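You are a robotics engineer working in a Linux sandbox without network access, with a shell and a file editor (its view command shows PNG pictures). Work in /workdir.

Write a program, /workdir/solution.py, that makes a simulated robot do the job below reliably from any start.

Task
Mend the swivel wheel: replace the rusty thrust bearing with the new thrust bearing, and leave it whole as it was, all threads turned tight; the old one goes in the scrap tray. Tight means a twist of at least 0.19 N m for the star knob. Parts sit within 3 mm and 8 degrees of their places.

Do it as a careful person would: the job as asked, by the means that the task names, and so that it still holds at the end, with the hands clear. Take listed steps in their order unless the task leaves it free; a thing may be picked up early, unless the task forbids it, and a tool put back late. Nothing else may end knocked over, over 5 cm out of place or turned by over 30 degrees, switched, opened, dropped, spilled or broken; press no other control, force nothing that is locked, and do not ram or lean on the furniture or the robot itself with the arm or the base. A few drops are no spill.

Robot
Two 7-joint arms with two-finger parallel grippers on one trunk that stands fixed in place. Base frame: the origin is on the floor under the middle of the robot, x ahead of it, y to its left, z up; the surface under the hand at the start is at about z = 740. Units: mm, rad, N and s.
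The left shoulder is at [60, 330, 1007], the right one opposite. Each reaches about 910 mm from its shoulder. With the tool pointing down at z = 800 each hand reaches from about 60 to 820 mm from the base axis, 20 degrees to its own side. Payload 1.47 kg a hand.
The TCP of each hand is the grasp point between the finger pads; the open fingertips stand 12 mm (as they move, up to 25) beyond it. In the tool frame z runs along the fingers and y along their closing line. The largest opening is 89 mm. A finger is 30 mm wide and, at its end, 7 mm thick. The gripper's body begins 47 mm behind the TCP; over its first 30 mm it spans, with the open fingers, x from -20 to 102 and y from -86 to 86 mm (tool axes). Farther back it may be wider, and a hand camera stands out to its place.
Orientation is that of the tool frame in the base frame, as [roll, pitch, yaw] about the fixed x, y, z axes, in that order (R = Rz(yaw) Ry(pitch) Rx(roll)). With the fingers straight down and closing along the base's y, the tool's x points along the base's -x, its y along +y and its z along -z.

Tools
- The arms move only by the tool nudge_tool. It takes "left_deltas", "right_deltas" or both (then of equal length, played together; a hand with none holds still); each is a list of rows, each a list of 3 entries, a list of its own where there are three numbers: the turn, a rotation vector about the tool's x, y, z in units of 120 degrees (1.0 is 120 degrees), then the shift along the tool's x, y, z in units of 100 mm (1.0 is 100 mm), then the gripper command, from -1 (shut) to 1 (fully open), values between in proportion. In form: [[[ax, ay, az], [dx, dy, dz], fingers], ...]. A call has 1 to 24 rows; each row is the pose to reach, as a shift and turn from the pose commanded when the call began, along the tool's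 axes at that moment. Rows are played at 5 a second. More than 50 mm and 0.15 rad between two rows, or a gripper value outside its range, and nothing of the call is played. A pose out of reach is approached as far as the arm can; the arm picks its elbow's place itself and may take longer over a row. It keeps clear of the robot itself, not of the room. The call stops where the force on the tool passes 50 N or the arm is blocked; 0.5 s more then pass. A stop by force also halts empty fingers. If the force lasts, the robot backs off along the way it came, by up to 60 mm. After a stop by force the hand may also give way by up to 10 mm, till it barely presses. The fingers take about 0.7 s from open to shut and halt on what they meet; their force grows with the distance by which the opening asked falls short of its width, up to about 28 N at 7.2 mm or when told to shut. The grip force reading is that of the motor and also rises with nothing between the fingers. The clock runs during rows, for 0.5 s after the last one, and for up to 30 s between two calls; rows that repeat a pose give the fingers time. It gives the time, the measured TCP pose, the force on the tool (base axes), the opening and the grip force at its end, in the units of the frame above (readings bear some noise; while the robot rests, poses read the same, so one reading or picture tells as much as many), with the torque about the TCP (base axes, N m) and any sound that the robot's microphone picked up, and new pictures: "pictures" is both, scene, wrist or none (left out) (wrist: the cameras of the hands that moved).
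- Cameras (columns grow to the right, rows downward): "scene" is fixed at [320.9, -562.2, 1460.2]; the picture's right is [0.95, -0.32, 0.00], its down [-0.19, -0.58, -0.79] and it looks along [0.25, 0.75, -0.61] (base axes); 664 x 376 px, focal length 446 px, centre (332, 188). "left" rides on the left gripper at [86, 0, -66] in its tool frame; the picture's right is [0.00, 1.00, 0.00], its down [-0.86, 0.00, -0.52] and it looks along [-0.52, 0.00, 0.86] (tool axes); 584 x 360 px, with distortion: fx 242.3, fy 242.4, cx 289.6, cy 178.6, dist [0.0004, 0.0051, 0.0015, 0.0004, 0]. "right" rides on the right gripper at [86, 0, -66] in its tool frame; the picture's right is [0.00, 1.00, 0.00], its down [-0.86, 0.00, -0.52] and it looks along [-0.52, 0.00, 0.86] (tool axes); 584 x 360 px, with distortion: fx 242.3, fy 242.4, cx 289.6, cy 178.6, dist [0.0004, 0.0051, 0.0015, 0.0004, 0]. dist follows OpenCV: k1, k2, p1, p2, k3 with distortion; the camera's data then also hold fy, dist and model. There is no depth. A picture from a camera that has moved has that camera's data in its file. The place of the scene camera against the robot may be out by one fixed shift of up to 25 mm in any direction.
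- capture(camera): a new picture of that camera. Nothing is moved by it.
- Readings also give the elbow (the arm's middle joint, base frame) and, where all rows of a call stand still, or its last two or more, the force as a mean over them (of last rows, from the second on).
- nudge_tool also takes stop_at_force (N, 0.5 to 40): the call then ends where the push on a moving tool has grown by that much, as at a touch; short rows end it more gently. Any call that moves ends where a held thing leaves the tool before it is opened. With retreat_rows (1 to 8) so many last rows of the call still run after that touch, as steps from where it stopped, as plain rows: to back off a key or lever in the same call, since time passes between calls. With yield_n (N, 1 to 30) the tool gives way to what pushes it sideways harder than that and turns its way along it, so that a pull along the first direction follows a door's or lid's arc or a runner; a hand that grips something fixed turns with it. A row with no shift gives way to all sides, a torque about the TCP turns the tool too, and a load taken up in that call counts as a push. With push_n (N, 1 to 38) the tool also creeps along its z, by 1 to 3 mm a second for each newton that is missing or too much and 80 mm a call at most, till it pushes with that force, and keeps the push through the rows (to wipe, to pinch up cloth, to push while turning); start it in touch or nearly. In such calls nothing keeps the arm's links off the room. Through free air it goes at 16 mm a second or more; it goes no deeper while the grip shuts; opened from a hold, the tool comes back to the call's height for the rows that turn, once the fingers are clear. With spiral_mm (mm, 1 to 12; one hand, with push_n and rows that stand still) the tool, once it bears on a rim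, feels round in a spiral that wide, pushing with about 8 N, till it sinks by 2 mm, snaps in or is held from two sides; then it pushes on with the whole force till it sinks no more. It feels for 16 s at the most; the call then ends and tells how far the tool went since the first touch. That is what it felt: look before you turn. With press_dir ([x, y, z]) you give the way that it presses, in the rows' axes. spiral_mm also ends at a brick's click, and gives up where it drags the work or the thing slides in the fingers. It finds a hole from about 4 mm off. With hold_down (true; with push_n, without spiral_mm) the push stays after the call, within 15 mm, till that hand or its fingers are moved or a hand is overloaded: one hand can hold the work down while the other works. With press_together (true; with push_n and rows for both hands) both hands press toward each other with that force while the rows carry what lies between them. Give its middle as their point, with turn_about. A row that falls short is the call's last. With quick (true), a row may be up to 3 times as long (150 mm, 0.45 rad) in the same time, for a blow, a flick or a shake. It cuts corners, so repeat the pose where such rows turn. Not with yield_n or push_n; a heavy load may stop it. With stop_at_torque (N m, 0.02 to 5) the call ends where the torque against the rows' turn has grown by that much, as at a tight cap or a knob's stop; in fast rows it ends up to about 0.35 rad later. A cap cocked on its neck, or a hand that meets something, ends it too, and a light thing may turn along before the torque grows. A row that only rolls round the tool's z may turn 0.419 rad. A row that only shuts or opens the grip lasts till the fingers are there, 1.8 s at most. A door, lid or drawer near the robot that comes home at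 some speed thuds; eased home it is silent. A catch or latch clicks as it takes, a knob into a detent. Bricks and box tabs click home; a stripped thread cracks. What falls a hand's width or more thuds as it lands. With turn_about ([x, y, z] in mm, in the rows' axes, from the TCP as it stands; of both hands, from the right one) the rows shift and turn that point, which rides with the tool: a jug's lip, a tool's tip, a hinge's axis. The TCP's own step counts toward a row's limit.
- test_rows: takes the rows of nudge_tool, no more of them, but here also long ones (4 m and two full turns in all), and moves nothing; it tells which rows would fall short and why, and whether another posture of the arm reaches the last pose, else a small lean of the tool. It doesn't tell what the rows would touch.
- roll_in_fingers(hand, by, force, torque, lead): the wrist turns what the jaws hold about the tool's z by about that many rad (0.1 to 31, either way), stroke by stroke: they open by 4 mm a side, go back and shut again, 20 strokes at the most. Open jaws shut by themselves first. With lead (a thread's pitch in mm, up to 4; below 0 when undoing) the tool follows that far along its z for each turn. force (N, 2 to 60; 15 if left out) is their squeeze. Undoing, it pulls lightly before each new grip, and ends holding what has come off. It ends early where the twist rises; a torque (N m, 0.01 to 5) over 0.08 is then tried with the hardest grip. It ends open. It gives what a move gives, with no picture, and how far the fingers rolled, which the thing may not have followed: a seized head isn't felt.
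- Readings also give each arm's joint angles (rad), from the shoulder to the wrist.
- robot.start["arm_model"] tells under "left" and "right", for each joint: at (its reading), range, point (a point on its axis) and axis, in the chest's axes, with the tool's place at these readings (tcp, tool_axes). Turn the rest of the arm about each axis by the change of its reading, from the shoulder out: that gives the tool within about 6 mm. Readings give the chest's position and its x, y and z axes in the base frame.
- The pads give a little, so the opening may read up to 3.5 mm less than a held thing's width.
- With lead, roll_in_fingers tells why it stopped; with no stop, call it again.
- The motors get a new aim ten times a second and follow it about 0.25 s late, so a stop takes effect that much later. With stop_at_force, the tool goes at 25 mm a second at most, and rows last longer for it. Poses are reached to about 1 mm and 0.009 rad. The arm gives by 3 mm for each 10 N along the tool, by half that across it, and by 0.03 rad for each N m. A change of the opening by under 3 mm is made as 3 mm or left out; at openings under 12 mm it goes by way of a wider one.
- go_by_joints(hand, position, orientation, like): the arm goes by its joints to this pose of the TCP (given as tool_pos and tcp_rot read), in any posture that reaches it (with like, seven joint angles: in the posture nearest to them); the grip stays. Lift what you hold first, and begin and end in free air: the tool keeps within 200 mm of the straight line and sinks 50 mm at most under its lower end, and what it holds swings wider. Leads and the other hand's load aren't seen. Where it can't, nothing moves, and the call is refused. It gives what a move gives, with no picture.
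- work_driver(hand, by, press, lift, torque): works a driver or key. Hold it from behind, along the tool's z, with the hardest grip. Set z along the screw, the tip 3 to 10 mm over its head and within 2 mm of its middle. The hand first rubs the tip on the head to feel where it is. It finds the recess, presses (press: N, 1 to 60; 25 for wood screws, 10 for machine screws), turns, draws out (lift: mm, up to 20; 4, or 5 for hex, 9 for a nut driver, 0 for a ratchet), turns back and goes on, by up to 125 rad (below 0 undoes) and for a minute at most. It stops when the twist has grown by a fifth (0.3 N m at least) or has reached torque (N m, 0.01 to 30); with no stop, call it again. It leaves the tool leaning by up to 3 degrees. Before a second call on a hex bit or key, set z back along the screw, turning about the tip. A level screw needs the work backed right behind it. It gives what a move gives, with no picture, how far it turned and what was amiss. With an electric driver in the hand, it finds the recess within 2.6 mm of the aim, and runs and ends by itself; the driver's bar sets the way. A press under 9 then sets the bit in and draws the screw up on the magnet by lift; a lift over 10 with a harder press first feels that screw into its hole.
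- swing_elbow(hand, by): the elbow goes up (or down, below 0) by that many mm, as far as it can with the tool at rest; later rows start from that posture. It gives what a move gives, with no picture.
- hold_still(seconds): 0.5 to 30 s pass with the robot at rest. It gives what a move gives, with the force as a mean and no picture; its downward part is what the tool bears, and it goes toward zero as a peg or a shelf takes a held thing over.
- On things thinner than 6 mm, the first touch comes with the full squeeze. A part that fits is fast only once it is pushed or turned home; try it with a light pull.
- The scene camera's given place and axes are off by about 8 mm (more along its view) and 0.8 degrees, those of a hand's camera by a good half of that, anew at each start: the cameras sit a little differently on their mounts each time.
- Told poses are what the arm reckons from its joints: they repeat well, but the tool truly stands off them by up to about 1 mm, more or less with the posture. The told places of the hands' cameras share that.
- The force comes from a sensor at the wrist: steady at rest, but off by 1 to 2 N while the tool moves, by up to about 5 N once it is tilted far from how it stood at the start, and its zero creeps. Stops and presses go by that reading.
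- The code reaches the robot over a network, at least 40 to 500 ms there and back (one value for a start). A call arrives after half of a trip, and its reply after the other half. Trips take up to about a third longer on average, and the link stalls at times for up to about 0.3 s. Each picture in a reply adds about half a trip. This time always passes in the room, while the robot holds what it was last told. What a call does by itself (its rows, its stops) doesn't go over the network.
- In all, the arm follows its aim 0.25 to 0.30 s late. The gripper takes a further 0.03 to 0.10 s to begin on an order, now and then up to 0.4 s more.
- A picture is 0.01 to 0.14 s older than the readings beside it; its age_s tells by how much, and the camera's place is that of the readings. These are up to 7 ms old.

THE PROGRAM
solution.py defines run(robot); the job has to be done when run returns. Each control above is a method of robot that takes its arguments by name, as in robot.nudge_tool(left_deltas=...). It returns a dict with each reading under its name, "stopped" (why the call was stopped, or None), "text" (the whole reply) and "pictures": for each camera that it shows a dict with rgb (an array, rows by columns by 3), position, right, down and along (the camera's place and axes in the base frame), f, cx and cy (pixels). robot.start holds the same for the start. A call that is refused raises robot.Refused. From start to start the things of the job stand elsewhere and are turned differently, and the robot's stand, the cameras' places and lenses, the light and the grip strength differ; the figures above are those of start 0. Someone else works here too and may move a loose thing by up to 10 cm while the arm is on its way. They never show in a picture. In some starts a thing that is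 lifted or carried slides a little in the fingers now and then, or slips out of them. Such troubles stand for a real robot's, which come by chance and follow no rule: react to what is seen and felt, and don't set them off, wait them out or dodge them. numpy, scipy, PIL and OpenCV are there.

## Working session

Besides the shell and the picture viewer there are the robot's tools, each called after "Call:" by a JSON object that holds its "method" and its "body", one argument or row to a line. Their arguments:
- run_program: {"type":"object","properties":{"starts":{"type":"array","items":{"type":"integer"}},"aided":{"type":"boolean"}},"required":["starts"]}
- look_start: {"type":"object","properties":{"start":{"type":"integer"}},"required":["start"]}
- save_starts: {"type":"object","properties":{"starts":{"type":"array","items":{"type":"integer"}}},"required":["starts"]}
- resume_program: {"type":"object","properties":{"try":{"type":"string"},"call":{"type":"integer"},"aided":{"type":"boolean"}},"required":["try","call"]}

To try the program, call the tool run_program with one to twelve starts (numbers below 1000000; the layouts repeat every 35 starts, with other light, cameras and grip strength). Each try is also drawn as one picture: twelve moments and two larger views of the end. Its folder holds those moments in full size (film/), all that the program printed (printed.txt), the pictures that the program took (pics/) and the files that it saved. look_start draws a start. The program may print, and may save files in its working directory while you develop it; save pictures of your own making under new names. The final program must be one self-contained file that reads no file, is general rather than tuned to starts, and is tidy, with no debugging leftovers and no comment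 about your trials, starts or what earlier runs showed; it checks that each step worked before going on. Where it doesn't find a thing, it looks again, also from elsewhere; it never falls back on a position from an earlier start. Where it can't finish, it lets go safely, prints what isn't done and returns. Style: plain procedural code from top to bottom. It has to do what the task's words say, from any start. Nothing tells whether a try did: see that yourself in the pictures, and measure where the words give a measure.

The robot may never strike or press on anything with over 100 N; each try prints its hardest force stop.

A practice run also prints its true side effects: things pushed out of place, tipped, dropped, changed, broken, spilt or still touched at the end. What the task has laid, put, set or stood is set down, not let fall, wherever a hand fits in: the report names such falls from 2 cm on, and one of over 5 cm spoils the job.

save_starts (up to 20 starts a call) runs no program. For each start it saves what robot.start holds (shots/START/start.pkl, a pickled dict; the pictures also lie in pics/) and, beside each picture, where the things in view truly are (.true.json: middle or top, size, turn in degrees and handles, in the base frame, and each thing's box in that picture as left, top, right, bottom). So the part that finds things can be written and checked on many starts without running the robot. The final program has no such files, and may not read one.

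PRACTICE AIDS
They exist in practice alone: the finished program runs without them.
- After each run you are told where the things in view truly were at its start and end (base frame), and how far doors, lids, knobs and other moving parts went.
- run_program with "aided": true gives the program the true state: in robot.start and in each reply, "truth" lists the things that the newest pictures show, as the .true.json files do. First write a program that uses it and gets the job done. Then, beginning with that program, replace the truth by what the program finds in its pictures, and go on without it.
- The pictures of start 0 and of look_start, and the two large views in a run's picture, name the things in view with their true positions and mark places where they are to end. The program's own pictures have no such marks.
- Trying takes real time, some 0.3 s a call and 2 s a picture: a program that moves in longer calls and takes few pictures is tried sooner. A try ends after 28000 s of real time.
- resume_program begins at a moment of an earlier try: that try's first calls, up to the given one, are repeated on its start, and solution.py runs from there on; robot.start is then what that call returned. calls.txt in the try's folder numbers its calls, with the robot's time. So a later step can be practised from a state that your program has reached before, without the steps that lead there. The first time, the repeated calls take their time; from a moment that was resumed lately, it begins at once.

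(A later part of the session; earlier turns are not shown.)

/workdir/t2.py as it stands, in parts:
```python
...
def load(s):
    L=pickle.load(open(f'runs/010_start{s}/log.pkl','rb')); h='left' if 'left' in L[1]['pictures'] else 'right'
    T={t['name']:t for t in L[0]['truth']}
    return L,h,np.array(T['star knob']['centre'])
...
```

Call:
{"method": "run_program", "body": {
  "starts": [630,631,632,633,634,635,636,637,638,639,640,641],
  "aided": false
}}

```text
start 630: the program ran to its end; ended at 799 s after 258 calls; force stops 0; side effects: none; picture: runs/038_start630/film.png
truly, at the start (base frame, mm): new thrust bearing middle [594.0, 264.0, 758.0], turned -144.0 degrees; swivel bracket middle [575.0, 115.0, 898.0], turned -90.0 degrees; height collar middle [575.0, 100.0, 925.0], turned -90.0 degrees; star knob middle [575.0, 100.0, 945.0], turned -90.0 degrees; rusty thrust bearing middle [575.0, 100.0, 871.0], turned -90.0 degrees; scrap top [575.0, -125.0, 756.0], turned -90.0 degrees; swivel wheel fork middle [575.0, 68.0, 848.0], turned -90.0 degrees; scrap tray middle [575.0, -125.0, 766.0], turned -90.0 degrees
truly, at the end (base frame, mm): new thrust bearing middle [575.0, 100.0, 871.0], turned -94.0 degrees; swivel bracket middle [576.0, 115.0, 898.0], turned -91.0 degrees; height collar middle [575.0, 100.0, 925.0], turned -91.0 degrees; star knob middle [575.0, 100.0, 945.0], turned 145.0 degrees; rusty thrust bearing middle [572.0, -128.0, 762.0], turned -106.0 degrees; scrap top [575.0, -125.0, 756.0], turned -90.0 degrees
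The new bearing is in, the knob is tight, and the rusty bearing is in the tray.

start 631: the program ran to its end; ended at 751 s after 233 calls; force stops 0; side effects: none; picture: runs/038_start631/film.png
truly, at the start (base frame, mm): new thrust bearing middle [505.0, 0.0, 758.0], turned -109.0 degrees; swivel bracket middle [575.0, 15.0, 898.0], turned -90.0 degrees; height collar middle [575.0, 0.0, 925.0], turned -90.0 degrees; star knob middle [575.0, 0.0, 945.0], turned -90.0 degrees; rusty thrust bearing middle [575.0, 0.0, 871.0], turned -90.0 degrees; scrap top [575.0, -225.0, 756.0], turned -90.0 degrees; swivel wheel fork middle [575.0, -32.0, 848.0], turned -90.0 degrees
truly, at the end (base frame, mm): new thrust bearing middle [575.0, 0.0, 871.0], turned -120.0 degrees; swivel bracket middle [576.0, 14.0, 898.0], turned -90.0 degrees; height collar middle [576.0, 0.0, 925.0], turned -106.0 degrees; star knob middle [575.0, 0.0, 945.0], turned 61.0 degrees; rusty thrust bearing middle [574.0, -224.0, 762.0], turned 60.0 degrees; scrap top [575.0, -225.0, 756.0], turned -90.0 degrees
The new bearing is in, the knob is tight, and the rusty bearing is in the tray.

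start 632: the program ran to its end; ended at 711 s after 230 calls; force stops 0; side effects: none; picture: runs/038_start632/film.png
truly, at the start (base frame, mm): new thrust bearing middle [613.0, 139.0, 758.0], turned 131.0 degrees; swivel bracket middle [575.0, 65.0, 898.0], turned -90.0 degrees; height collar middle [575.0, 50.0, 925.0], turned -90.0 degrees; star knob middle [575.0, 50.0, 945.0], turned -90.0 degrees; rusty thrust bearing middle [575.0, 50.0, 871.0], turned -90.0 degrees; scrap top [575.0, -175.0, 756.0], turned -90.0 degrees; swivel wheel fork middle [575.0, 18.0, 848.0], turned -90.0 degrees; scrap tray middle [575.0, -175.0, 766.0], turned -90.0 degrees
truly, at the end (base frame, mm): new thrust bearing middle [575.0, 50.0, 871.0], turned 131.0 degrees; swivel bracket middle [575.0, 65.0, 898.0], turned -91.0 degrees; height collar middle [575.0, 50.0, 925.0], turned -105.0 degrees; star knob middle [575.0, 50.0, 945.0], turned 143.0 degrees; rusty thrust bearing middle [573.0, -176.0, 762.0], turned -105.0 degrees; scrap top [575.0, -175.0, 756.0], turned -90.0 degrees
The new bearing is in, the knob is tight, and the rusty bearing is in the tray.

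start 633: the program ran to its end; ended at 728 s after 227 calls; force stops 0; side effects: none; picture: runs/038_start633/film.png
truly, at the start (base frame, mm): new thrust bearing middle [575.0, 171.0, 758.0], turned -127.0 degrees; swivel bracket middle [575.0, 115.0, 898.0], turned -90.0 degrees; height collar middle [575.0, 100.0, 925.0], turned -90.0 degrees; star knob middle [575.0, 100.0, 945.0], turned -90.0 degrees; rusty thrust bearing middle [575.0, 100.0, 871.0], turned -90.0 degrees; scrap top [575.0, -125.0, 756.0], turned -90.0 degrees; swivel wheel fork middle [575.0, 68.0, 848.0], turned -90.0 degrees; scrap tray middle [575.0, -125.0, 766.0], turned -90.0 degrees
truly, at the end (base frame, mm): new thrust bearing middle [575.0, 100.0, 871.0], turned 156.0 degrees; swivel bracket middle [575.0, 114.0, 898.0], turned -91.0 degrees; height collar middle [575.0, 100.0, 925.0], turned -45.0 degrees; star knob middle [575.0, 100.0, 945.0], turned 75.0 degrees; rusty thrust bearing middle [572.0, -129.0, 762.0], turned -105.0 degrees; scrap top [575.0, -125.0, 756.0], turned -90.0 degrees
The new bearing is in, the knob is tight, and the rusty bearing is in the tray.

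start 634: the program ran to its end; ended at 765 s after 256 calls; force stops 0; side effects: none; picture: runs/038_start634/film.png
truly, at the start (base frame, mm): new thrust bearing middle [493.0, 186.0, 758.0], turned 124.0 degrees; swivel bracket middle [575.0, 115.0, 898.0], turned -90.0 degrees; height collar middle [575.0, 100.0, 925.0], turned -90.0 degrees; star knob middle [575.0, 100.0, 945.0], turned -90.0 degrees; rusty thrust bearing middle [575.0, 100.0, 871.0], turned -90.0 degrees; scrap top [575.0, -125.0, 756.0], turned -90.0 degrees; swivel wheel fork middle [575.0, 68.0, 848.0], turned -90.0 degrees
truly, at the end (base frame, mm): new thrust bearing middle [575.0, 100.0, 871.0], turned 126.0 degrees; swivel bracket middle [575.0, 114.0, 898.0], turned -90.0 degrees; height collar middle [575.0, 100.0, 925.0], turned -90.0 degrees; star knob middle [575.0, 100.0, 945.0], turned -71.0 degrees; rusty thrust bearing middle [572.0, -128.0, 762.0], turned 30.0 degrees; scrap top [575.0, -125.0, 756.0], turned -90.0 degrees
Trying again: the bracket slipped out of the fingers.
The new bearing is in, the knob is tight, and the rusty bearing is in the tray.

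start 635: the program ran to its end; ended at 819 s after 248 calls; force stops 0; side effects: none; picture: runs/038_start635/film.png
truly, at the start (base frame, mm): new thrust bearing middle [516.0, 201.0, 758.0], turned 131.0 degrees; swivel bracket middle [625.0, 65.0, 898.0], turned -90.0 degrees; height collar middle [625.0, 50.0, 925.0], turned -90.0 degrees; star knob middle [625.0, 50.0, 945.0], turned -90.0 degrees; rusty thrust bearing middle [625.0, 50.0, 871.0], turned -90.0 degrees; scrap top [625.0, -175.0, 756.0], turned -90.0 degrees
truly, at the end (base frame, mm): new thrust bearing middle [625.0, 51.0, 871.0], turned 170.0 degrees; swivel bracket middle [625.0, 65.0, 898.0], turned -90.0 degrees; height collar middle [625.0, 50.0, 925.0], turned -104.0 degrees; star knob middle [625.0, 50.0, 945.0], turned 144.0 degrees; rusty thrust bearing middle [624.0, -176.0, 762.0], turned -120.0 degrees; scrap top [625.0, -175.0, 756.0], turned -90.0 degrees
Trying again: the new bearing slipped out of the fingers.
The new bearing is in, the knob is tight, and the rusty bearing is in the tray.

start 636: the program ran to its end; ended at 711 s after 240 calls; force stops 0; side effects: none; picture: runs/038_start636/film.png
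truly, at the start (base frame, mm): new thrust bearing middle [610.0, 85.0, 758.0], turned -63.0 degrees; swivel bracket middle [575.0, -35.0, 898.0], turned -90.0 degrees; height collar middle [575.0, -50.0, 925.0], turned -90.0 degrees; star knob middle [575.0, -50.0, 945.0], turned -90.0 degrees; rusty thrust bearing middle [575.0, -50.0, 871.0], turned -90.0 degrees; scrap top [575.0, -275.0, 756.0], turned -90.0 degrees; swivel wheel fork middle [575.0, -82.0, 848.0], turned -90.0 degrees; scrap tray middle [575.0, -275.0, 766.0], turned -90.0 degrees
truly, at the end (base frame, mm): new thrust bearing middle [575.0, -50.0, 871.0], turned -58.0 degrees; swivel bracket middle [576.0, -35.0, 898.0], turned -91.0 degrees; height collar middle [576.0, -50.0, 925.0], turned -83.0 degrees; star knob middle [575.0, -50.0, 945.0], turned 23.0 degrees; rusty thrust bearing middle [577.0, -278.0, 762.0], turned -90.0 degrees; scrap top [575.0, -275.0, 756.0], turned -90.0 degrees
Trying again: the new bearing slipped out of the fingers.
The new bearing is in, the knob is tight, and the rusty bearing is in the tray.

start 637: the program ran to its end; ended at 869 s after 303 calls; force stops 0; side effects: none; picture: runs/038_start637/film.png
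truly, at the start (base frame, mm): new thrust bearing middle [698.0, 239.0, 758.0], turned 136.0 degrees; swivel bracket middle [675.0, 65.0, 898.0], turned -90.0 degrees; height collar middle [675.0, 50.0, 925.0], turned -90.0 degrees; star knob middle [675.0, 50.0, 945.0], turned -90.0 degrees; rusty thrust bearing middle [675.0, 50.0, 871.0], turned -90.0 degrees; scrap top [675.0, -175.0, 756.0], turned -90.0 degrees
truly, at the end (base frame, mm): new thrust bearing middle [675.0, 50.0, 871.0], turned 134.0 degrees; swivel bracket middle [675.0, 64.0, 898.0], turned -90.0 degrees; height collar middle [675.0, 50.0, 925.0], turned -90.0 degrees; star knob middle [675.0, 50.0, 945.0], turned -33.0 degrees; rusty thrust bearing middle [677.0, -174.0, 762.0], turned -165.0 degrees; scrap top [675.0, -175.0, 756.0], turned -90.0 degrees
Trying again: the bracket slipped out of the fingers.
Trying again: the arm doesn't reach that far.
The new bearing is in, the knob is tight, and the rusty bearing is in the tray.

start 638: the program ran to its end; ended at 884 s after 277 calls; force stops 0; side effects: none; picture: runs/038_start638/film.png
truly, at the start (base frame, mm): new thrust bearing middle [604.0, 54.0, 758.0], turned 40.0 degrees; swivel bracket middle [675.0, 65.0, 898.0], turned -90.0 degrees; height collar middle [675.0, 50.0, 925.0], turned -90.0 degrees; star knob middle [675.0, 50.0, 945.0], turned -90.0 degrees; rusty thrust bearing middle [675.0, 50.0, 871.0], turned -90.0 degrees; scrap top [675.0, -175.0, 756.0], turned -90.0 degrees
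truly, at the end (base frame, mm): new thrust bearing middle [675.0, 50.0, 871.0], turned 60.0 degrees; swivel bracket middle [675.0, 64.0, 898.0], turned -89.0 degrees; height collar middle [675.0, 50.0, 925.0], turned -76.0 degrees; star knob middle [675.0, 50.0, 945.0], turned -70.0 degrees; rusty thrust bearing middle [675.0, -173.0, 762.0], turned -149.0 degrees; scrap top [675.0, -175.0, 756.0], turned -90.0 degrees
The new bearing is in, the knob is tight, and the rusty bearing is in the tray.

start 639: the program ran to its end; ended at 837 s after 265 calls; force stops 0; side effects: none; picture: runs/038_start639/film.png
truly, at the start (base frame, mm): new thrust bearing middle [693.0, 37.0, 758.0], turned 28.0 degrees; swivel bracket middle [675.0, -35.0, 898.0], turned -90.0 degrees; height collar middle [675.0, -50.0, 925.0], turned -90.0 degrees; star knob middle [675.0, -50.0, 945.0], turned -90.0 degrees; rusty thrust bearing middle [675.0, -50.0, 871.0], turned -90.0 degrees; scrap top [675.0, -275.0, 756.0], turned -90.0 degrees
truly, at the end (base frame, mm): new thrust bearing middle [675.0, -50.0, 871.0], turned 29.0 degrees; swivel bracket middle [675.0, -36.0, 898.0], turned -90.0 degrees; height collar middle [675.0, -50.0, 925.0], turned -86.0 degrees; star knob middle [675.0, -50.0, 945.0], turned -124.0 degrees; rusty thrust bearing middle [676.0, -275.0, 762.0], turned -105.0 degrees; scrap top [675.0, -275.0, 756.0], turned -90.0 degrees
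The new bearing is in, the knob is tight, and the rusty bearing is in the tray.

start 640: the program ran to its end; ended at 733 s after 239 calls; force stops 0; side effects: none; picture: runs/038_start640/film.png
truly, at the start (base frame, mm): new thrust bearing middle [571.0, 19.0, 758.0], turned 95.0 degrees; swivel bracket middle [575.0, -35.0, 898.0], turned -90.0 degrees; height collar middle [575.0, -50.0, 925.0], turned -90.0 degrees; star knob middle [575.0, -50.0, 945.0], turned -90.0 degrees; rusty thrust bearing middle [575.0, -50.0, 871.0], turned -90.0 degrees; scrap top [575.0, -275.0, 756.0], turned -90.0 degrees; swivel wheel fork middle [575.0, -82.0, 848.0], turned -90.0 degrees; scrap tray middle [575.0, -275.0, 766.0], turned -90.0 degrees
truly, at the end (base frame, mm): new thrust bearing middle [575.0, -50.0, 871.0], turned 94.0 degrees; swivel bracket middle [575.0, -36.0, 898.0], turned -90.0 degrees; height collar middle [575.0, -50.0, 925.0], turned -86.0 degrees; star knob middle [575.0, -50.0, 945.0], turned 61.0 degrees; rusty thrust bearing middle [578.0, -272.0, 762.0], turned -180.0 degrees; scrap top [575.0, -275.0, 756.0], turned -90.0 degrees
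Trying again: the knob slipped out of the fingers.
The new bearing is in, the knob is tight, and the rusty bearing is in the tray.

start 641: the program ran to its end; ended at 706 s after 217 calls; force stops 0; side effects: none; picture: runs/038_start641/film.png
truly, at the start (base frame, mm): new thrust bearing middle [517.0, 56.0, 758.0], turned -85.0 degrees; swivel bracket middle [625.0, 15.0, 898.0], turned -90.0 degrees; height collar middle [625.0, 0.0, 925.0], turned -90.0 degrees; star knob middle [625.0, 0.0, 945.0], turned -90.0 degrees; rusty thrust bearing middle [625.0, 0.0, 871.0], turned -90.0 degrees; scrap top [625.0, -225.0, 756.0], turned -90.0 degrees
truly, at the end (base frame, mm): new thrust bearing middle [625.0, 0.0, 871.0], turned -88.0 degrees; swivel bracket middle [625.0, 15.0, 898.0], turned -90.0 degrees; height collar middle [625.0, 0.0, 925.0], turned -90.0 degrees; star knob middle [625.0, 0.0, 945.0], turned 57.0 degrees; rusty thrust bearing middle [626.0, -226.0, 762.0], turned -120.0 degrees; scrap top [625.0, -225.0, 756.0], turned -90.0 degrees
The new bearing is in, the knob is tight, and the rusty bearing is in the tray.
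```

View /workdir/runs/038_start637/film.png

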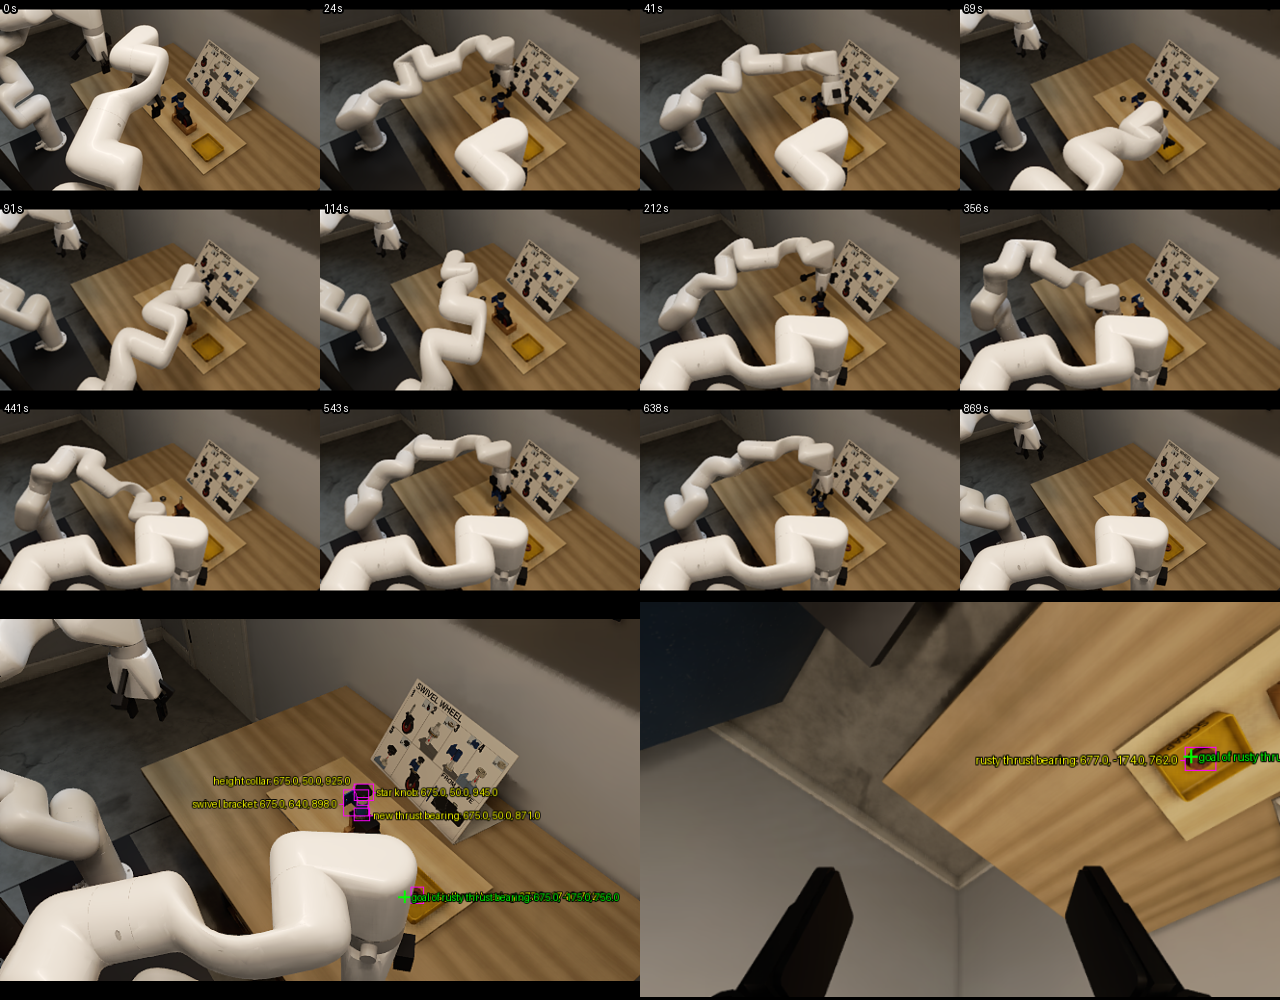

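Call:
{"method": "run_program", "body": {
  "starts": [642,643,644,645,646,647,648,649,650,651,652,653],
  "aided": false
}}

```text
start 642: the program ran to its end; ended at 715 s after 216 calls; force stops 0; side effects: none; picture: runs/039_start642/film.png
truly, at the start (base frame, mm): new thrust bearing middle [553.0, 285.0, 758.0], turned -109.0 degrees; swivel bracket middle [625.0, 165.0, 898.0], turned -90.0 degrees; height collar middle [625.0, 150.0, 925.0], turned -90.0 degrees; star knob middle [625.0, 150.0, 945.0], turned -90.0 degrees; rusty thrust bearing middle [625.0, 150.0, 871.0], turned -90.0 degrees; scrap top [625.0, -75.0, 756.0], turned -90.0 degrees; swivel wheel fork middle [625.0, 118.0, 848.0], turned -90.0 degrees
truly, at the end (base frame, mm): new thrust bearing middle [625.0, 150.0, 871.0], turned -108.0 degrees; swivel bracket middle [625.0, 164.0, 898.0], turned -91.0 degrees; height collar middle [625.0, 149.0, 925.0], turned -104.0 degrees; star knob middle [625.0, 150.0, 945.0], turned 153.0 degrees; rusty thrust bearing middle [622.0, -77.0, 762.0], turned -90.0 degrees; scrap top [625.0, -75.0, 756.0], turned -90.0 degrees
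The new bearing is in, the knob is tight, and the rusty bearing is in the tray.

start 643: the program ran to its end; ended at 741 s after 224 calls; force stops 0; side effects: none; picture: runs/039_start643/film.png
truly, at the start (base frame, mm): new thrust bearing middle [500.0, -62.0, 758.0], turned -32.0 degrees; swivel bracket middle [575.0, 15.0, 898.0], turned -90.0 degrees; height collar middle [575.0, 0.0, 925.0], turned -90.0 degrees; star knob middle [575.0, 0.0, 945.0], turned -90.0 degrees; rusty thrust bearing middle [575.0, 0.0, 871.0], turned -90.0 degrees; scrap top [575.0, -225.0, 756.0], turned -90.0 degrees; swivel wheel fork middle [575.0, -32.0, 848.0], turned -90.0 degrees; scrap tray middle [575.0, -225.0, 766.0], turned -90.0 degrees
truly, at the end (base frame, mm): new thrust bearing middle [575.0, 1.0, 871.0], turned -30.0 degrees; swivel bracket middle [575.0, 15.0, 898.0], turned -89.0 degrees; height collar middle [575.0, 0.0, 925.0], turned -87.0 degrees; star knob middle [575.0, 0.0, 945.0], turned 63.0 degrees; rusty thrust bearing middle [573.0, -224.0, 762.0], turned 135.0 degrees; scrap top [575.0, -225.0, 756.0], turned -90.0 degrees
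The new bearing is in, the knob is tight, and the rusty bearing is in the tray.

start 644: the program ran to its end; ended at 792 s after 221 calls; force stops 0; side effects: none; picture: runs/039_start644/film.png
truly, at the start (base frame, mm): new thrust bearing middle [479.0, 252.0, 758.0], turned -125.0 degrees; swivel bracket middle [575.0, 65.0, 898.0], turned -90.0 degrees; height collar middle [575.0, 50.0, 925.0], turned -90.0 degrees; star knob middle [575.0, 50.0, 945.0], turned -90.0 degrees; rusty thrust bearing middle [575.0, 50.0, 871.0], turned -90.0 degrees; scrap top [575.0, -175.0, 756.0], turned -90.0 degrees; swivel wheel fork middle [575.0, 18.0, 848.0], turned -90.0 degrees; scrap tray middle [575.0, -175.0, 766.0], turned -90.0 degrees
truly, at the end (base frame, mm): new thrust bearing middle [575.0, 50.0, 871.0], turned -120.0 degrees; swivel bracket middle [575.0, 65.0, 898.0], turned -91.0 degrees; height collar middle [575.0, 50.0, 925.0], turned -89.0 degrees; star knob middle [575.0, 50.0, 945.0], turned 143.0 degrees; rusty thrust bearing middle [574.0, -173.0, 762.0], turned -119.0 degrees; scrap top [575.0, -175.0, 756.0], turned -90.0 degrees
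The new bearing is in, the knob is tight, and the rusty bearing is in the tray.

start 645: the program ran to its end; ended at 1249 s after 420 calls; force stops 0; side effects: ca knob is still touched; picture: runs/039_start645/film.png
truly, at the start (base frame, mm): new thrust bearing middle [559.0, 235.0, 758.0], turned -29.0 degrees; swivel bracket middle [575.0, 65.0, 898.0], turned -90.0 degrees; height collar middle [575.0, 50.0, 925.0], turned -90.0 degrees; star knob middle [575.0, 50.0, 945.0], turned -90.0 degrees; rusty thrust bearing middle [575.0, 50.0, 871.0], turned -90.0 degrees; scrap top [575.0, -175.0, 756.0], turned -90.0 degrees; swivel wheel fork middle [575.0, 18.0, 848.0], turned -90.0 degrees; scrap tray middle [575.0, -175.0, 766.0], turned -90.0 degrees
truly, at the end (base frame, mm): new thrust bearing middle [559.0, 235.0, 758.0], turned -29.0 degrees; swivel bracket middle [574.0, 64.0, 898.0], turned -89.0 degrees; height collar middle [575.0, 49.0, 925.0], turned -89.0 degrees; rusty thrust bearing middle [575.0, 49.0, 871.0], turned -89.0 degrees; scrap top [575.0, -175.0, 756.0], turned -90.0 degrees
Trying again: the knob slipped out of the fingers.
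Stopped: the knob isn't to be seen. Not done: knob to the table, collar to the table, bracket to the table, rusty bearing to the tray, new bearing to the stem, bracket to the stem, collar to the stem, knob to the stem, tightening the knob.

start 646: the program ran to its end; ended at 712 s after 232 calls; force stops 0; side effects: none; picture: runs/039_start646/film.png
truly, at the start (base frame, mm): new thrust bearing middle [472.0, 128.0, 758.0], turned 83.0 degrees; swivel bracket middle [575.0, 65.0, 898.0], turned -90.0 degrees; height collar middle [575.0, 50.0, 925.0], turned -90.0 degrees; star knob middle [575.0, 50.0, 945.0], turned -90.0 degrees; rusty thrust bearing middle [575.0, 50.0, 871.0], turned -90.0 degrees; scrap top [575.0, -175.0, 756.0], turned -90.0 degrees; swivel wheel fork middle [575.0, 18.0, 848.0], turned -90.0 degrees; scrap tray middle [575.0, -175.0, 766.0], turned -90.0 degrees
truly, at the end (base frame, mm): new thrust bearing middle [574.0, 50.0, 871.0], turned 84.0 degrees; swivel bracket middle [575.0, 64.0, 898.0], turned -91.0 degrees; height collar middle [574.0, 50.0, 925.0], turned -105.0 degrees; star knob middle [575.0, 50.0, 945.0], turned 178.0 degrees; rusty thrust bearing middle [573.0, -177.0, 762.0], turned -105.0 degrees; scrap top [575.0, -175.0, 756.0], turned -90.0 degrees
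The new bearing is in, the knob is tight, and the rusty bearing is in the tray.

start 647: the program ran to its end; ended at 785 s after 217 calls; force stops 0; side effects: none; picture: runs/039_start647/film.png
truly, at the start (base frame, mm): new thrust bearing middle [602.0, 323.0, 758.0], turned -72.0 degrees; swivel bracket middle [575.0, 165.0, 898.0], turned -90.0 degrees; height collar middle [575.0, 150.0, 925.0], turned -90.0 degrees; star knob middle [575.0, 150.0, 945.0], turned -90.0 degrees; rusty thrust bearing middle [575.0, 150.0, 871.0], turned -90.0 degrees; scrap top [575.0, -75.0, 756.0], turned -90.0 degrees
truly, at the end (base frame, mm): new thrust bearing middle [575.0, 150.0, 871.0], turned -70.0 degrees; swivel bracket middle [575.0, 164.0, 898.0], turned -90.0 degrees; height collar middle [575.0, 150.0, 925.0], turned -104.0 degrees; star knob middle [575.0, 150.0, 945.0], turned 150.0 degrees; rusty thrust bearing middle [573.0, -76.0, 762.0], turned -90.0 degrees; scrap top [575.0, -75.0, 756.0], turned -90.0 degrees
The new bearing is in, the knob is tight, and the rusty bearing is in the tray.

start 648: the program ran to its end; ended at 794 s after 236 calls; force stops 0; side effects: none; picture: runs/039_start648/film.png
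truly, at the start (base frame, mm): new thrust bearing middle [502.0, -12.0, 758.0], turned 142.0 degrees; swivel bracket middle [575.0, 15.0, 898.0], turned -90.0 degrees; height collar middle [575.0, 0.0, 925.0], turned -90.0 degrees; star knob middle [575.0, 0.0, 945.0], turned -90.0 degrees; rusty thrust bearing middle [575.0, 0.0, 871.0], turned -90.0 degrees; scrap top [575.0, -225.0, 756.0], turned -90.0 degrees; swivel wheel fork middle [575.0, -32.0, 848.0], turned -90.0 degrees; scrap tray middle [575.0, -225.0, 766.0], turned -90.0 degrees
truly, at the end (base frame, mm): new thrust bearing middle [575.0, 1.0, 871.0], turned 120.0 degrees; swivel bracket middle [574.0, 15.0, 898.0], turned -88.0 degrees; height collar middle [575.0, 0.0, 925.0], turned -87.0 degrees; star knob middle [575.0, 1.0, 945.0], turned 63.0 degrees; rusty thrust bearing middle [574.0, -226.0, 762.0], turned 150.0 degrees; scrap top [575.0, -225.0, 756.0], turned -90.0 degrees
Trying again: the rusty bearing slipped out of the fingers.
The new bearing is in, the knob is tight, and the rusty bearing is in the tray.

start 649: the program ran to its end; ended at 797 s after 278 calls; force stops 0; side effects: none; picture: runs/039_start649/film.png
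truly, at the start (base frame, mm): new thrust bearing middle [557.0, 68.0, 758.0], turned 32.0 degrees; swivel bracket middle [575.0, 15.0, 898.0], turned -90.0 degrees; height collar middle [575.0, 0.0, 925.0], turned -90.0 degrees; star knob middle [575.0, 0.0, 945.0], turned -90.0 degrees; rusty thrust bearing middle [575.0, 0.0, 871.0], turned -90.0 degrees; scrap top [575.0, -225.0, 756.0], turned -90.0 degrees; swivel wheel fork middle [575.0, -32.0, 848.0], turned -90.0 degrees
truly, at the end (base frame, mm): new thrust bearing middle [575.0, 0.0, 871.0], turned 59.0 degrees; swivel bracket middle [575.0, 14.0, 898.0], turned -90.0 degrees; height collar middle [575.0, 0.0, 925.0], turned -89.0 degrees; star knob middle [575.0, 0.0, 945.0], turned 63.0 degrees; rusty thrust bearing middle [575.0, -223.0, 762.0], turned 45.0 degrees; scrap top [575.0, -225.0, 756.0], turned -90.0 degrees
Trying again: the new bearing slipped out of the fingers.
The new bearing is in, the knob is tight, and the rusty bearing is in the tray.

start 650: the program ran to its end; ended at 716 s after 215 calls; force stops 0; side effects: none; picture: runs/039_start650/film.png
truly, at the start (base frame, mm): new thrust bearing middle [532.0, 321.0, 758.0], turned -149.0 degrees; swivel bracket middle [575.0, 115.0, 898.0], turned -90.0 degrees; height collar middle [575.0, 100.0, 925.0], turned -90.0 degrees; star knob middle [575.0, 100.0, 945.0], turned -90.0 degrees; rusty thrust bearing middle [575.0, 100.0, 871.0], turned -90.0 degrees; scrap top [575.0, -125.0, 756.0], turned -90.0 degrees; swivel wheel fork middle [575.0, 68.0, 848.0], turned -90.0 degrees; scrap tray middle [575.0, -125.0, 766.0], turned -90.0 degrees
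truly, at the end (base frame, mm): new thrust bearing middle [575.0, 100.0, 871.0], turned -147.0 degrees; swivel bracket middle [575.0, 114.0, 898.0], turned -90.0 degrees; height collar middle [575.0, 100.0, 925.0], turned -87.0 degrees; star knob middle [575.0, 100.0, 945.0], turned 147.0 degrees; rusty thrust bearing middle [573.0, -127.0, 762.0], turned -105.0 degrees; scrap top [575.0, -125.0, 756.0], turned -90.0 degrees
The new bearing is in, the knob is tight, and the rusty bearing is in the tray.

start 651: the program ran to its end; ended at 738 s after 208 calls; force stops 0; side effects: none; picture: runs/039_start651/film.png
truly, at the start (base frame, mm): new thrust bearing middle [441.0, 275.0, 746.0], turned -31.0 degrees; swivel bracket middle [625.0, 165.0, 898.0], turned -90.0 degrees; height collar middle [625.0, 150.0, 925.0], turned -90.0 degrees; star knob middle [625.0, 150.0, 945.0], turned -90.0 degrees; rusty thrust bearing middle [625.0, 150.0, 871.0], turned -90.0 degrees; scrap top [625.0, -75.0, 756.0], turned -90.0 degrees
truly, at the end (base frame, mm): new thrust bearing middle [625.0, 150.0, 871.0], turned -29.0 degrees; swivel bracket middle [625.0, 164.0, 898.0], turned -91.0 degrees; height collar middle [625.0, 150.0, 925.0], turned -106.0 degrees; star knob middle [625.0, 150.0, 945.0], turned 154.0 degrees; rusty thrust bearing middle [623.0, -77.0, 762.0], turned -89.0 degrees; scrap top [625.0, -75.0, 756.0], turned -90.0 degrees
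The new bearing is in, the knob is tight, and the rusty bearing is in the tray.

start 652: the program ran to its end; ended at 791 s after 235 calls; force stops 0; side effects: none; picture: runs/039_start652/film.png
truly, at the start (base frame, mm): new thrust bearing middle [583.0, 113.0, 758.0], turned 152.0 degrees; swivel bracket middle [675.0, 165.0, 898.0], turned -90.0 degrees; height collar middle [675.0, 150.0, 925.0], turned -90.0 degrees; star knob middle [675.0, 150.0, 945.0], turned -90.0 degrees; rusty thrust bearing middle [675.0, 150.0, 871.0], turned -90.0 degrees; scrap top [675.0, -75.0, 756.0], turned -90.0 degrees
truly, at the end (base frame, mm): new thrust bearing middle [675.0, 149.0, 871.0], turned 151.0 degrees; swivel bracket middle [675.0, 164.0, 898.0], turned -90.0 degrees; height collar middle [675.0, 149.0, 925.0], turned -81.0 degrees; star knob middle [675.0, 150.0, 945.0], turned -61.0 degrees; rusty thrust bearing middle [672.0, -77.0, 762.0], turned 15.0 degrees; scrap top [675.0, -75.0, 756.0], turned -90.0 degrees
Trying again: the rusty bearing slipped out of the fingers.
The new bearing is in, the knob is tight, and the rusty bearing is in the tray.

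start 653: the program ran to its end; ended at 690 s after 222 calls; force stops 0; side effects: none; picture: runs/039_start653/film.png
truly, at the start (base frame, mm): new thrust bearing middle [497.0, -70.0, 758.0], turned -39.0 degrees; swivel bracket middle [575.0, -35.0, 898.0], turned -90.0 degrees; height collar middle [575.0, -50.0, 925.0], turned -90.0 degrees; star knob middle [575.0, -50.0, 945.0], turned -90.0 degrees; rusty thrust bearing middle [575.0, -50.0, 871.0], turned -90.0 degrees; scrap top [575.0, -275.0, 756.0], turned -90.0 degrees
truly, at the end (base frame, mm): new thrust bearing middle [575.0, -50.0, 871.0], turned -53.0 degrees; swivel bracket middle [576.0, -35.0, 898.0], turned -90.0 degrees; height collar middle [576.0, -50.0, 925.0], turned -87.0 degrees; star knob middle [575.0, -50.0, 945.0], turned -122.0 degrees; rusty thrust bearing middle [577.0, -277.0, 762.0], turned -89.0 degrees; scrap top [575.0, -275.0, 756.0], turned -90.0 degrees
The new bearing is in, the knob is tight, and the rusty bearing is in the tray.
```

View /workdir/runs/039_start645/film.png

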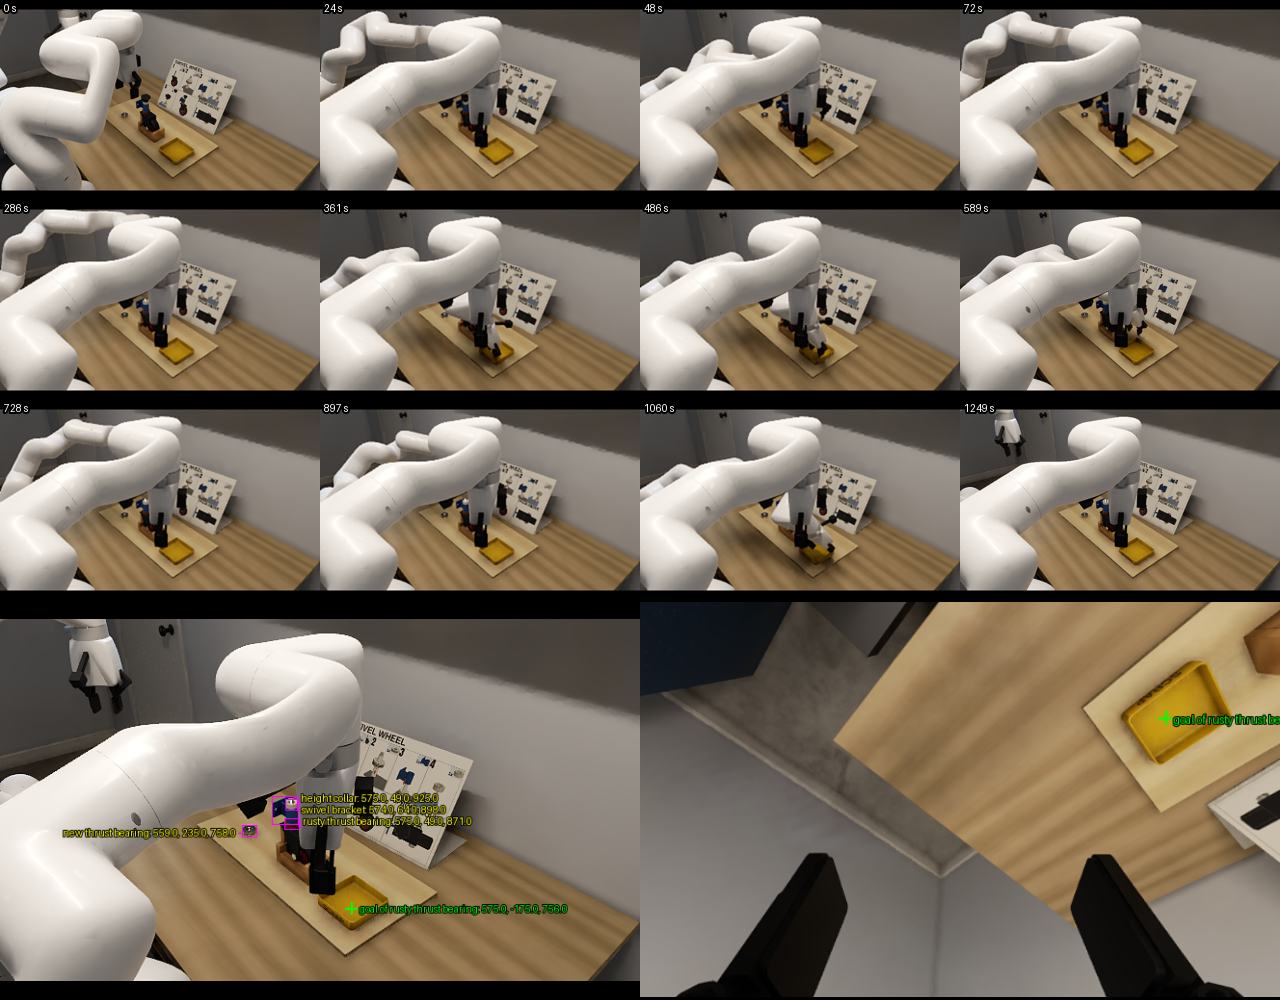

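```bash
cd /workdir; ls runs/039_start645 runs/039_start645/pics | head -80; sed -n 1,90p runs/039_start645/calls.txt | cut -c1-200
```

```text
runs/039_start645:
calls.txt
film
film.png
pics
printed.txt
solution.py

runs/039_start645/pics:
000_left.json
000_left.png
000_right.json
000_right.png
000_scene.json
000_scene.png
006_left.json
006_left.png
008_left.json
008_left.png
011_left.json
011_left.png
014_left.json
014_left.png
017_left.json
017_left.png
020_left.json
020_left.png
025_left.json
025_left.png
038_left.json
038_left.png
041_left.json
041_left.png
058_left.json
058_left.png
063_left.json
063_left.png
067_left.json
067_left.png
072_left.json
072_left.png
075_left.json
075_left.png
083_left.json
083_left.png
090_left.json
090_left.png
093_left.json
093_left.png
095_left.json
095_left.png
097_left.json
097_left.png
100_left.json
100_left.png
108_left.json
108_left.png
113_left.json
113_left.png
115_left.json
115_left.png
120_left.json
120_left.png
123_left.json
123_left.png
125_left.json
125_left.png
130_left.json
130_left.png
134_left.json
134_left.png
136_left.json
136_left.png
138_left.json
138_left.png
141_left.json
141_left.png
143_left.json
143_left.png
145_left.json
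1 3.0 s nudge_tool
2 4.8 s go_by_joints
3 6.0 s nudge_tool
4 7.6 s nudge_tool
5 8.8 s nudge_tool
6 10.7 s nudge_tool
7 11.9 s nudge_tool
8 15.2 s nudge_tool
9 16.4 s nudge_tool
10 18.3 s nudge_tool
11 19.6 s nudge_tool
12 23.7 s nudge_tool
13 25.0 s nudge_tool
14 29.0 s nudge_tool
15 30.3 s nudge_tool
16 32.7 s swing_elbow
17 34.5 s nudge_tool
18 36.6 s nudge_tool
19 37.9 s nudge_tool
20 41.2 s nudge_tool
21 43.0 s nudge_tool
22 45.0 s nudge_tool
23 46.2 s nudge_tool
24 48.1 s nudge_tool
25 49.9 s nudge_tool
26 51.6 s nudge_tool
27 53.8 s nudge_tool
28 56.0 s nudge_tool
29 57.2 s nudge_tool
30 61.0 s nudge_tool
31 62.3 s nudge_tool
32 66.4 s nudge_tool
33 69.4 s nudge_tool
34 71.8 s nudge_tool
35 73.1 s nudge_tool
36 143.1 s roll_in_fingers
37 144.9 s nudge_tool
38 208.2 s roll_in_fingers
39 209.9 s nudge_tool
40 270.5 s roll_in_fingers
41 272.7 s nudge_tool
42 274.4 s nudge_tool
43 275.6 s nudge_tool
44 278.9 s nudge_tool
45 280.6 s nudge_tool
46 282.8 s nudge_tool
47 284.4 s nudge_tool
48 285.7 s nudge_tool
49 288.4 s nudge_tool
50 290.1 s nudge_tool
51 291.3 s nudge_tool
52 293.5 s nudge_tool
53 295.4 s nudge_tool
54 297.1 s nudge_tool
55 298.6 s nudge_tool
56 299.8 s nudge_tool
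57 303.6 s nudge_tool
58 304.8 s nudge_tool
59 312.6 s nudge_tool
60 314.7 s nudge_tool
61 316.2 s nudge_tool
62 317.8 s nudge_tool
63 319.3 s nudge_tool
64 320.9 s nudge_tool
65 322.1 s nudge_tool
66 325.4 s nudge_tool
67 327.4 s nudge_tool
68 330.7 s nudge_tool
69 333.1 s nudge_tool
70 334.4 s nudge_tool
71 335.7 s nudge_tool
72 336.9 s nudge_tool
73 341.9 s nudge_tool
74 343.1 s nudge_tool
75 351.2 s nudge_tool
76 352.4 s nudge_tool
77 355.2 s nudge_tool
78 356.4 s nudge_tool
79 360.8 s nudge_tool
80 362.8 s nudge_tool
81 367.2 s nudge_tool
82 368.6 s nudge_tool
83 370.2 s nudge_tool
84 371.9 s nudge_tool
85 374.1 s nudge_tool
86 375.9 s nudge_tool
87 377.7 s nudge_tool
88 378.9 s nudge_tool
89 388.3 s nudge_tool
90 389.9 s nudge_tool
```

```bash
cd /workdir && cat runs/039_start645/printed.txt | head; ls runs/039_start645/pics/*.png | wc -l; python3 - <<'EOF'
import cv2, glob, json, numpy as np
fs=sorted(glob.glob('runs/039_start645/pics/*_left.png'))
def sheet(fs,out,cols=3):
    ims=[]
    for f in fs:
        im=cv2.imread(f); im=(255*(im/255)**0.6).astype(np.uint8)
        c=json.load(open(f[:-4]+'.json'))
        cv2.putText(im,f.split('/')[-1][:3]+' '+str(np.round(c['position']).astype(int)),(4,18),0,0.55,(0,255,0),2); ims.append(im)
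    while len(ims)%cols: ims.append(ims[0]*0)
    cv2.imwrite(out,np.vstack([np.hstack(ims[i:i+cols]) for i in range(0,len(ims),cols)]))
sheet(fs[7:19],'/tmp/a.png')
print([f.split('/')[-1][:3] for f in fs])
EOF
```

```text
Trying again: the knob slipped out of the fingers.
Stopped: the knob isn't to be seen. Not done: knob to the table, collar to the table, bracket to the table, rusty bearing to the tray, new bearing to the stem, bracket to the stem, collar to the stem, knob to the stem, tightening the knob.
122
['000', '006', '008', '011', '014', '017', '020', '025', '038', '041', '058', '063', '067', '072', '075', '083', '090', '093', '095', '097', '100', '108', '113', '115', '120', '123', '125', '130', '134', '136', '138', '141', '143', '145', '147', '149', '158', '162', '166', '170', '177', '179', '181', '185', '191', '198', '200', '202', '208', '215', '222', '226', '228', '230', '232', '238', '244', '249', '251', '257', '259', '263', '267', '269', '275', '281', '283', '287', '290', '293', '295', '297', '301', '303', '306', '308', '312', '314', '318', '321', '326', '333', '335', '340', '349', '351', '357', '359', '361', '363', '365', '368', '370', '375', '377', '381', '385', '387', '390', '393', '399', '403', '411', '414', '416', '418', '420', '422', '427', '429', '433', '435', '444', '447', '449', '453', '460']
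```

View /tmp/a.png

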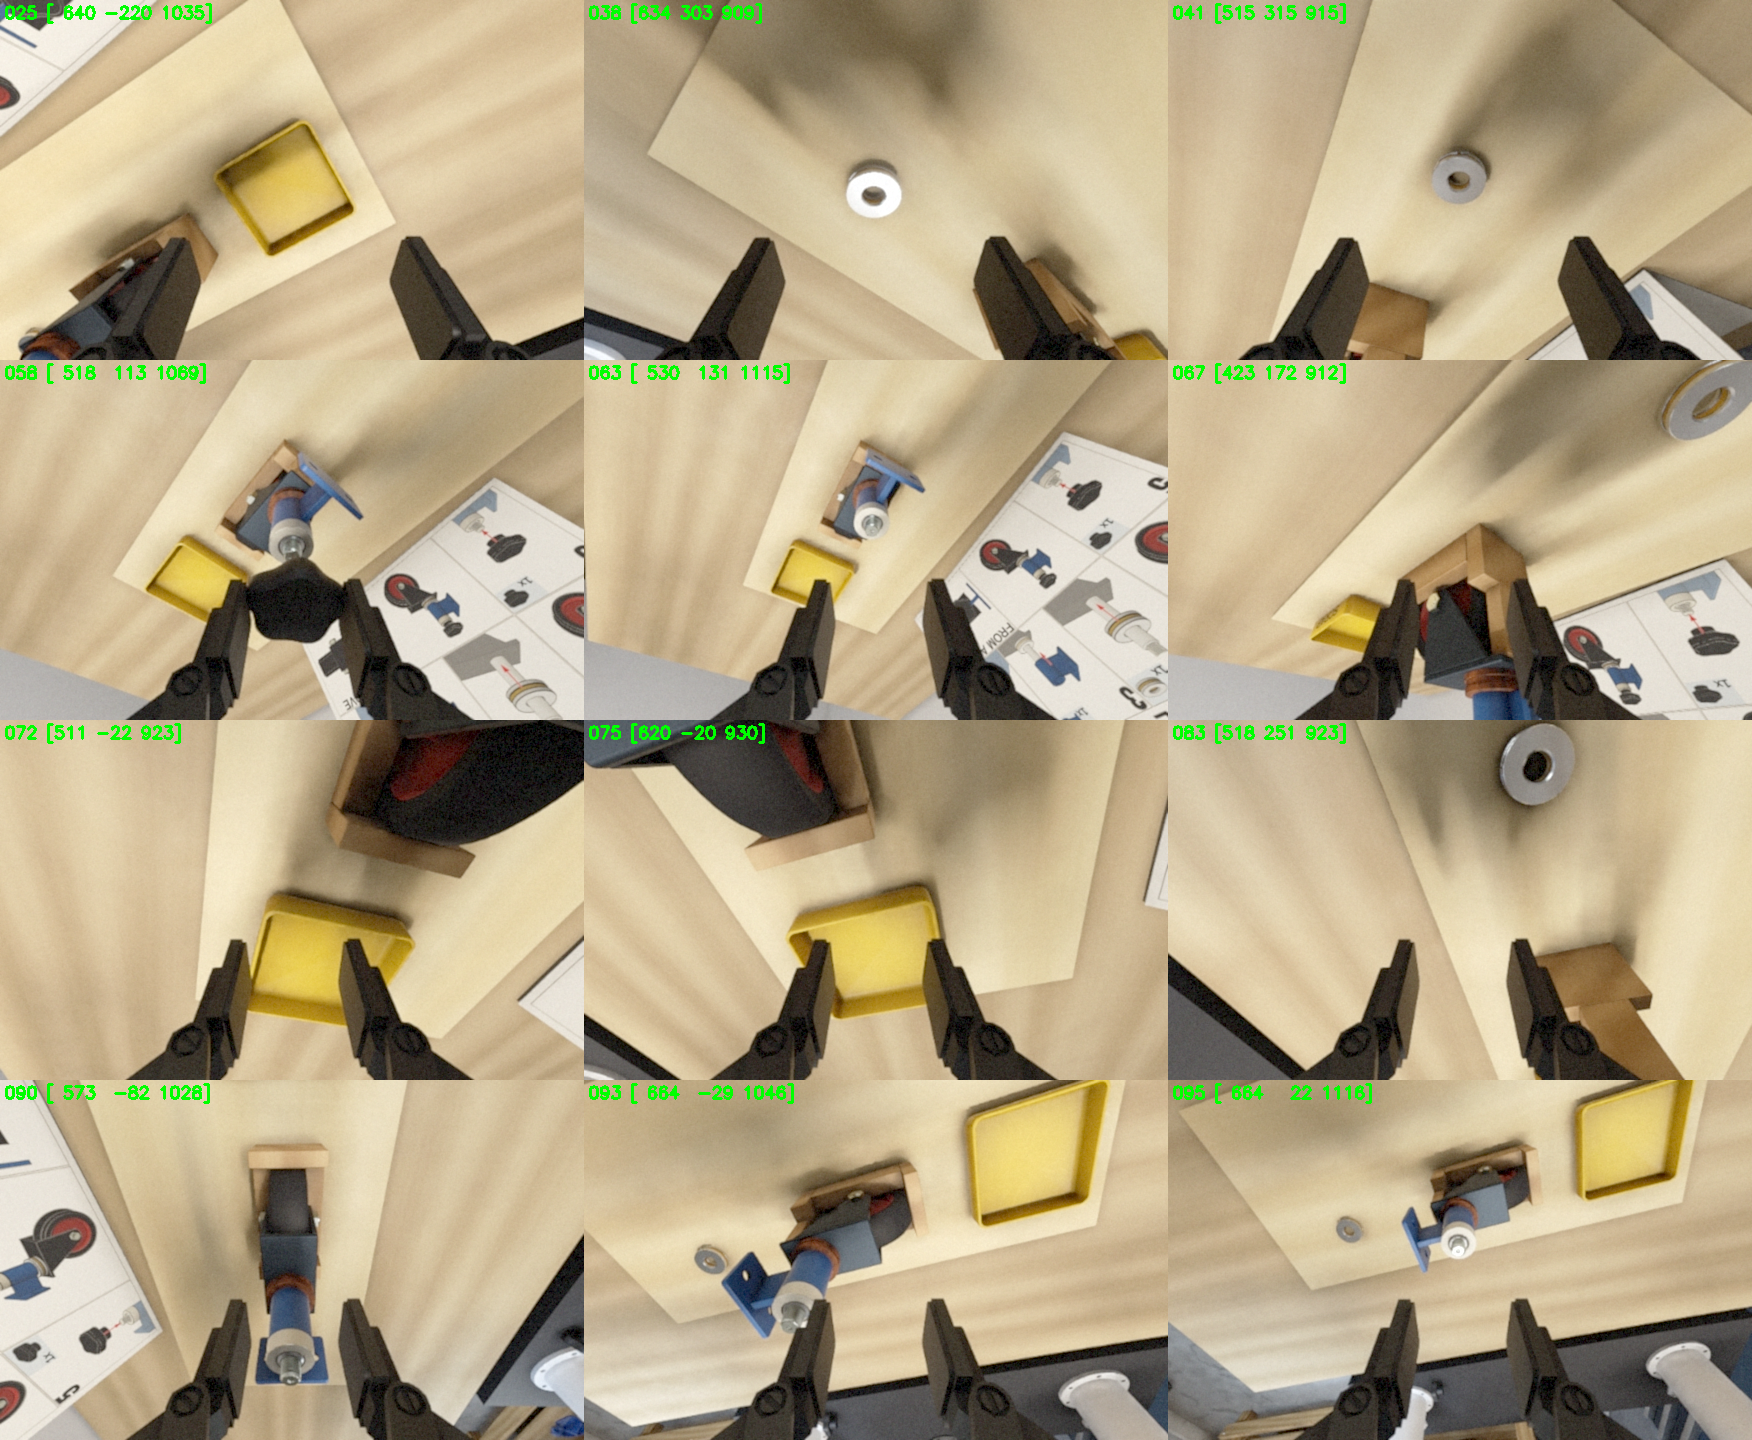

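```bash
cd /workdir && ls runs/039_start645/film; ls runs/039_start645/pics | grep -v left | grep png; python3 - <<'EOF'
import cv2, glob, json, numpy as np
fs=sorted(glob.glob('runs/039_start645/pics/*_left.png'))
def sheet(fs,out,cols=4,k=0.8):
    ims=[]
    for f in fs:
        im=cv2.imread(f); im=(255*(im/255)**0.6).astype(np.uint8); im=cv2.resize(im,None,fx=k,fy=k,interpolation=cv2.INTER_AREA)
        c=json.load(open(f[:-4]+'.json'))
        cv2.putText(im,f.split('/')[-1][:3]+' '+str(np.round(c['position']).astype(int)),(4,18),0,0.55,(0,255,0),2); ims.append(im)
    while len(ims)%cols: ims.append(ims[0]*0)
    cv2.imwrite(out,np.vstack([np.hstack(ims[i:i+cols]) for i in range(0,len(ims),cols)]))
sheet(fs[19:39],'/tmp/a.png')
EOF
```

```text
00_0s.png
01_24s.png
02_48s.png
03_72s.png
04_286s.png
05_361s.png
06_486s.png
07_589s.png
08_728s.png
09_897s.png
10_1060s.png
11_1249s.png
000_right.png
000_scene.png
192_scene.png
323_scene.png
450_scene.png
```

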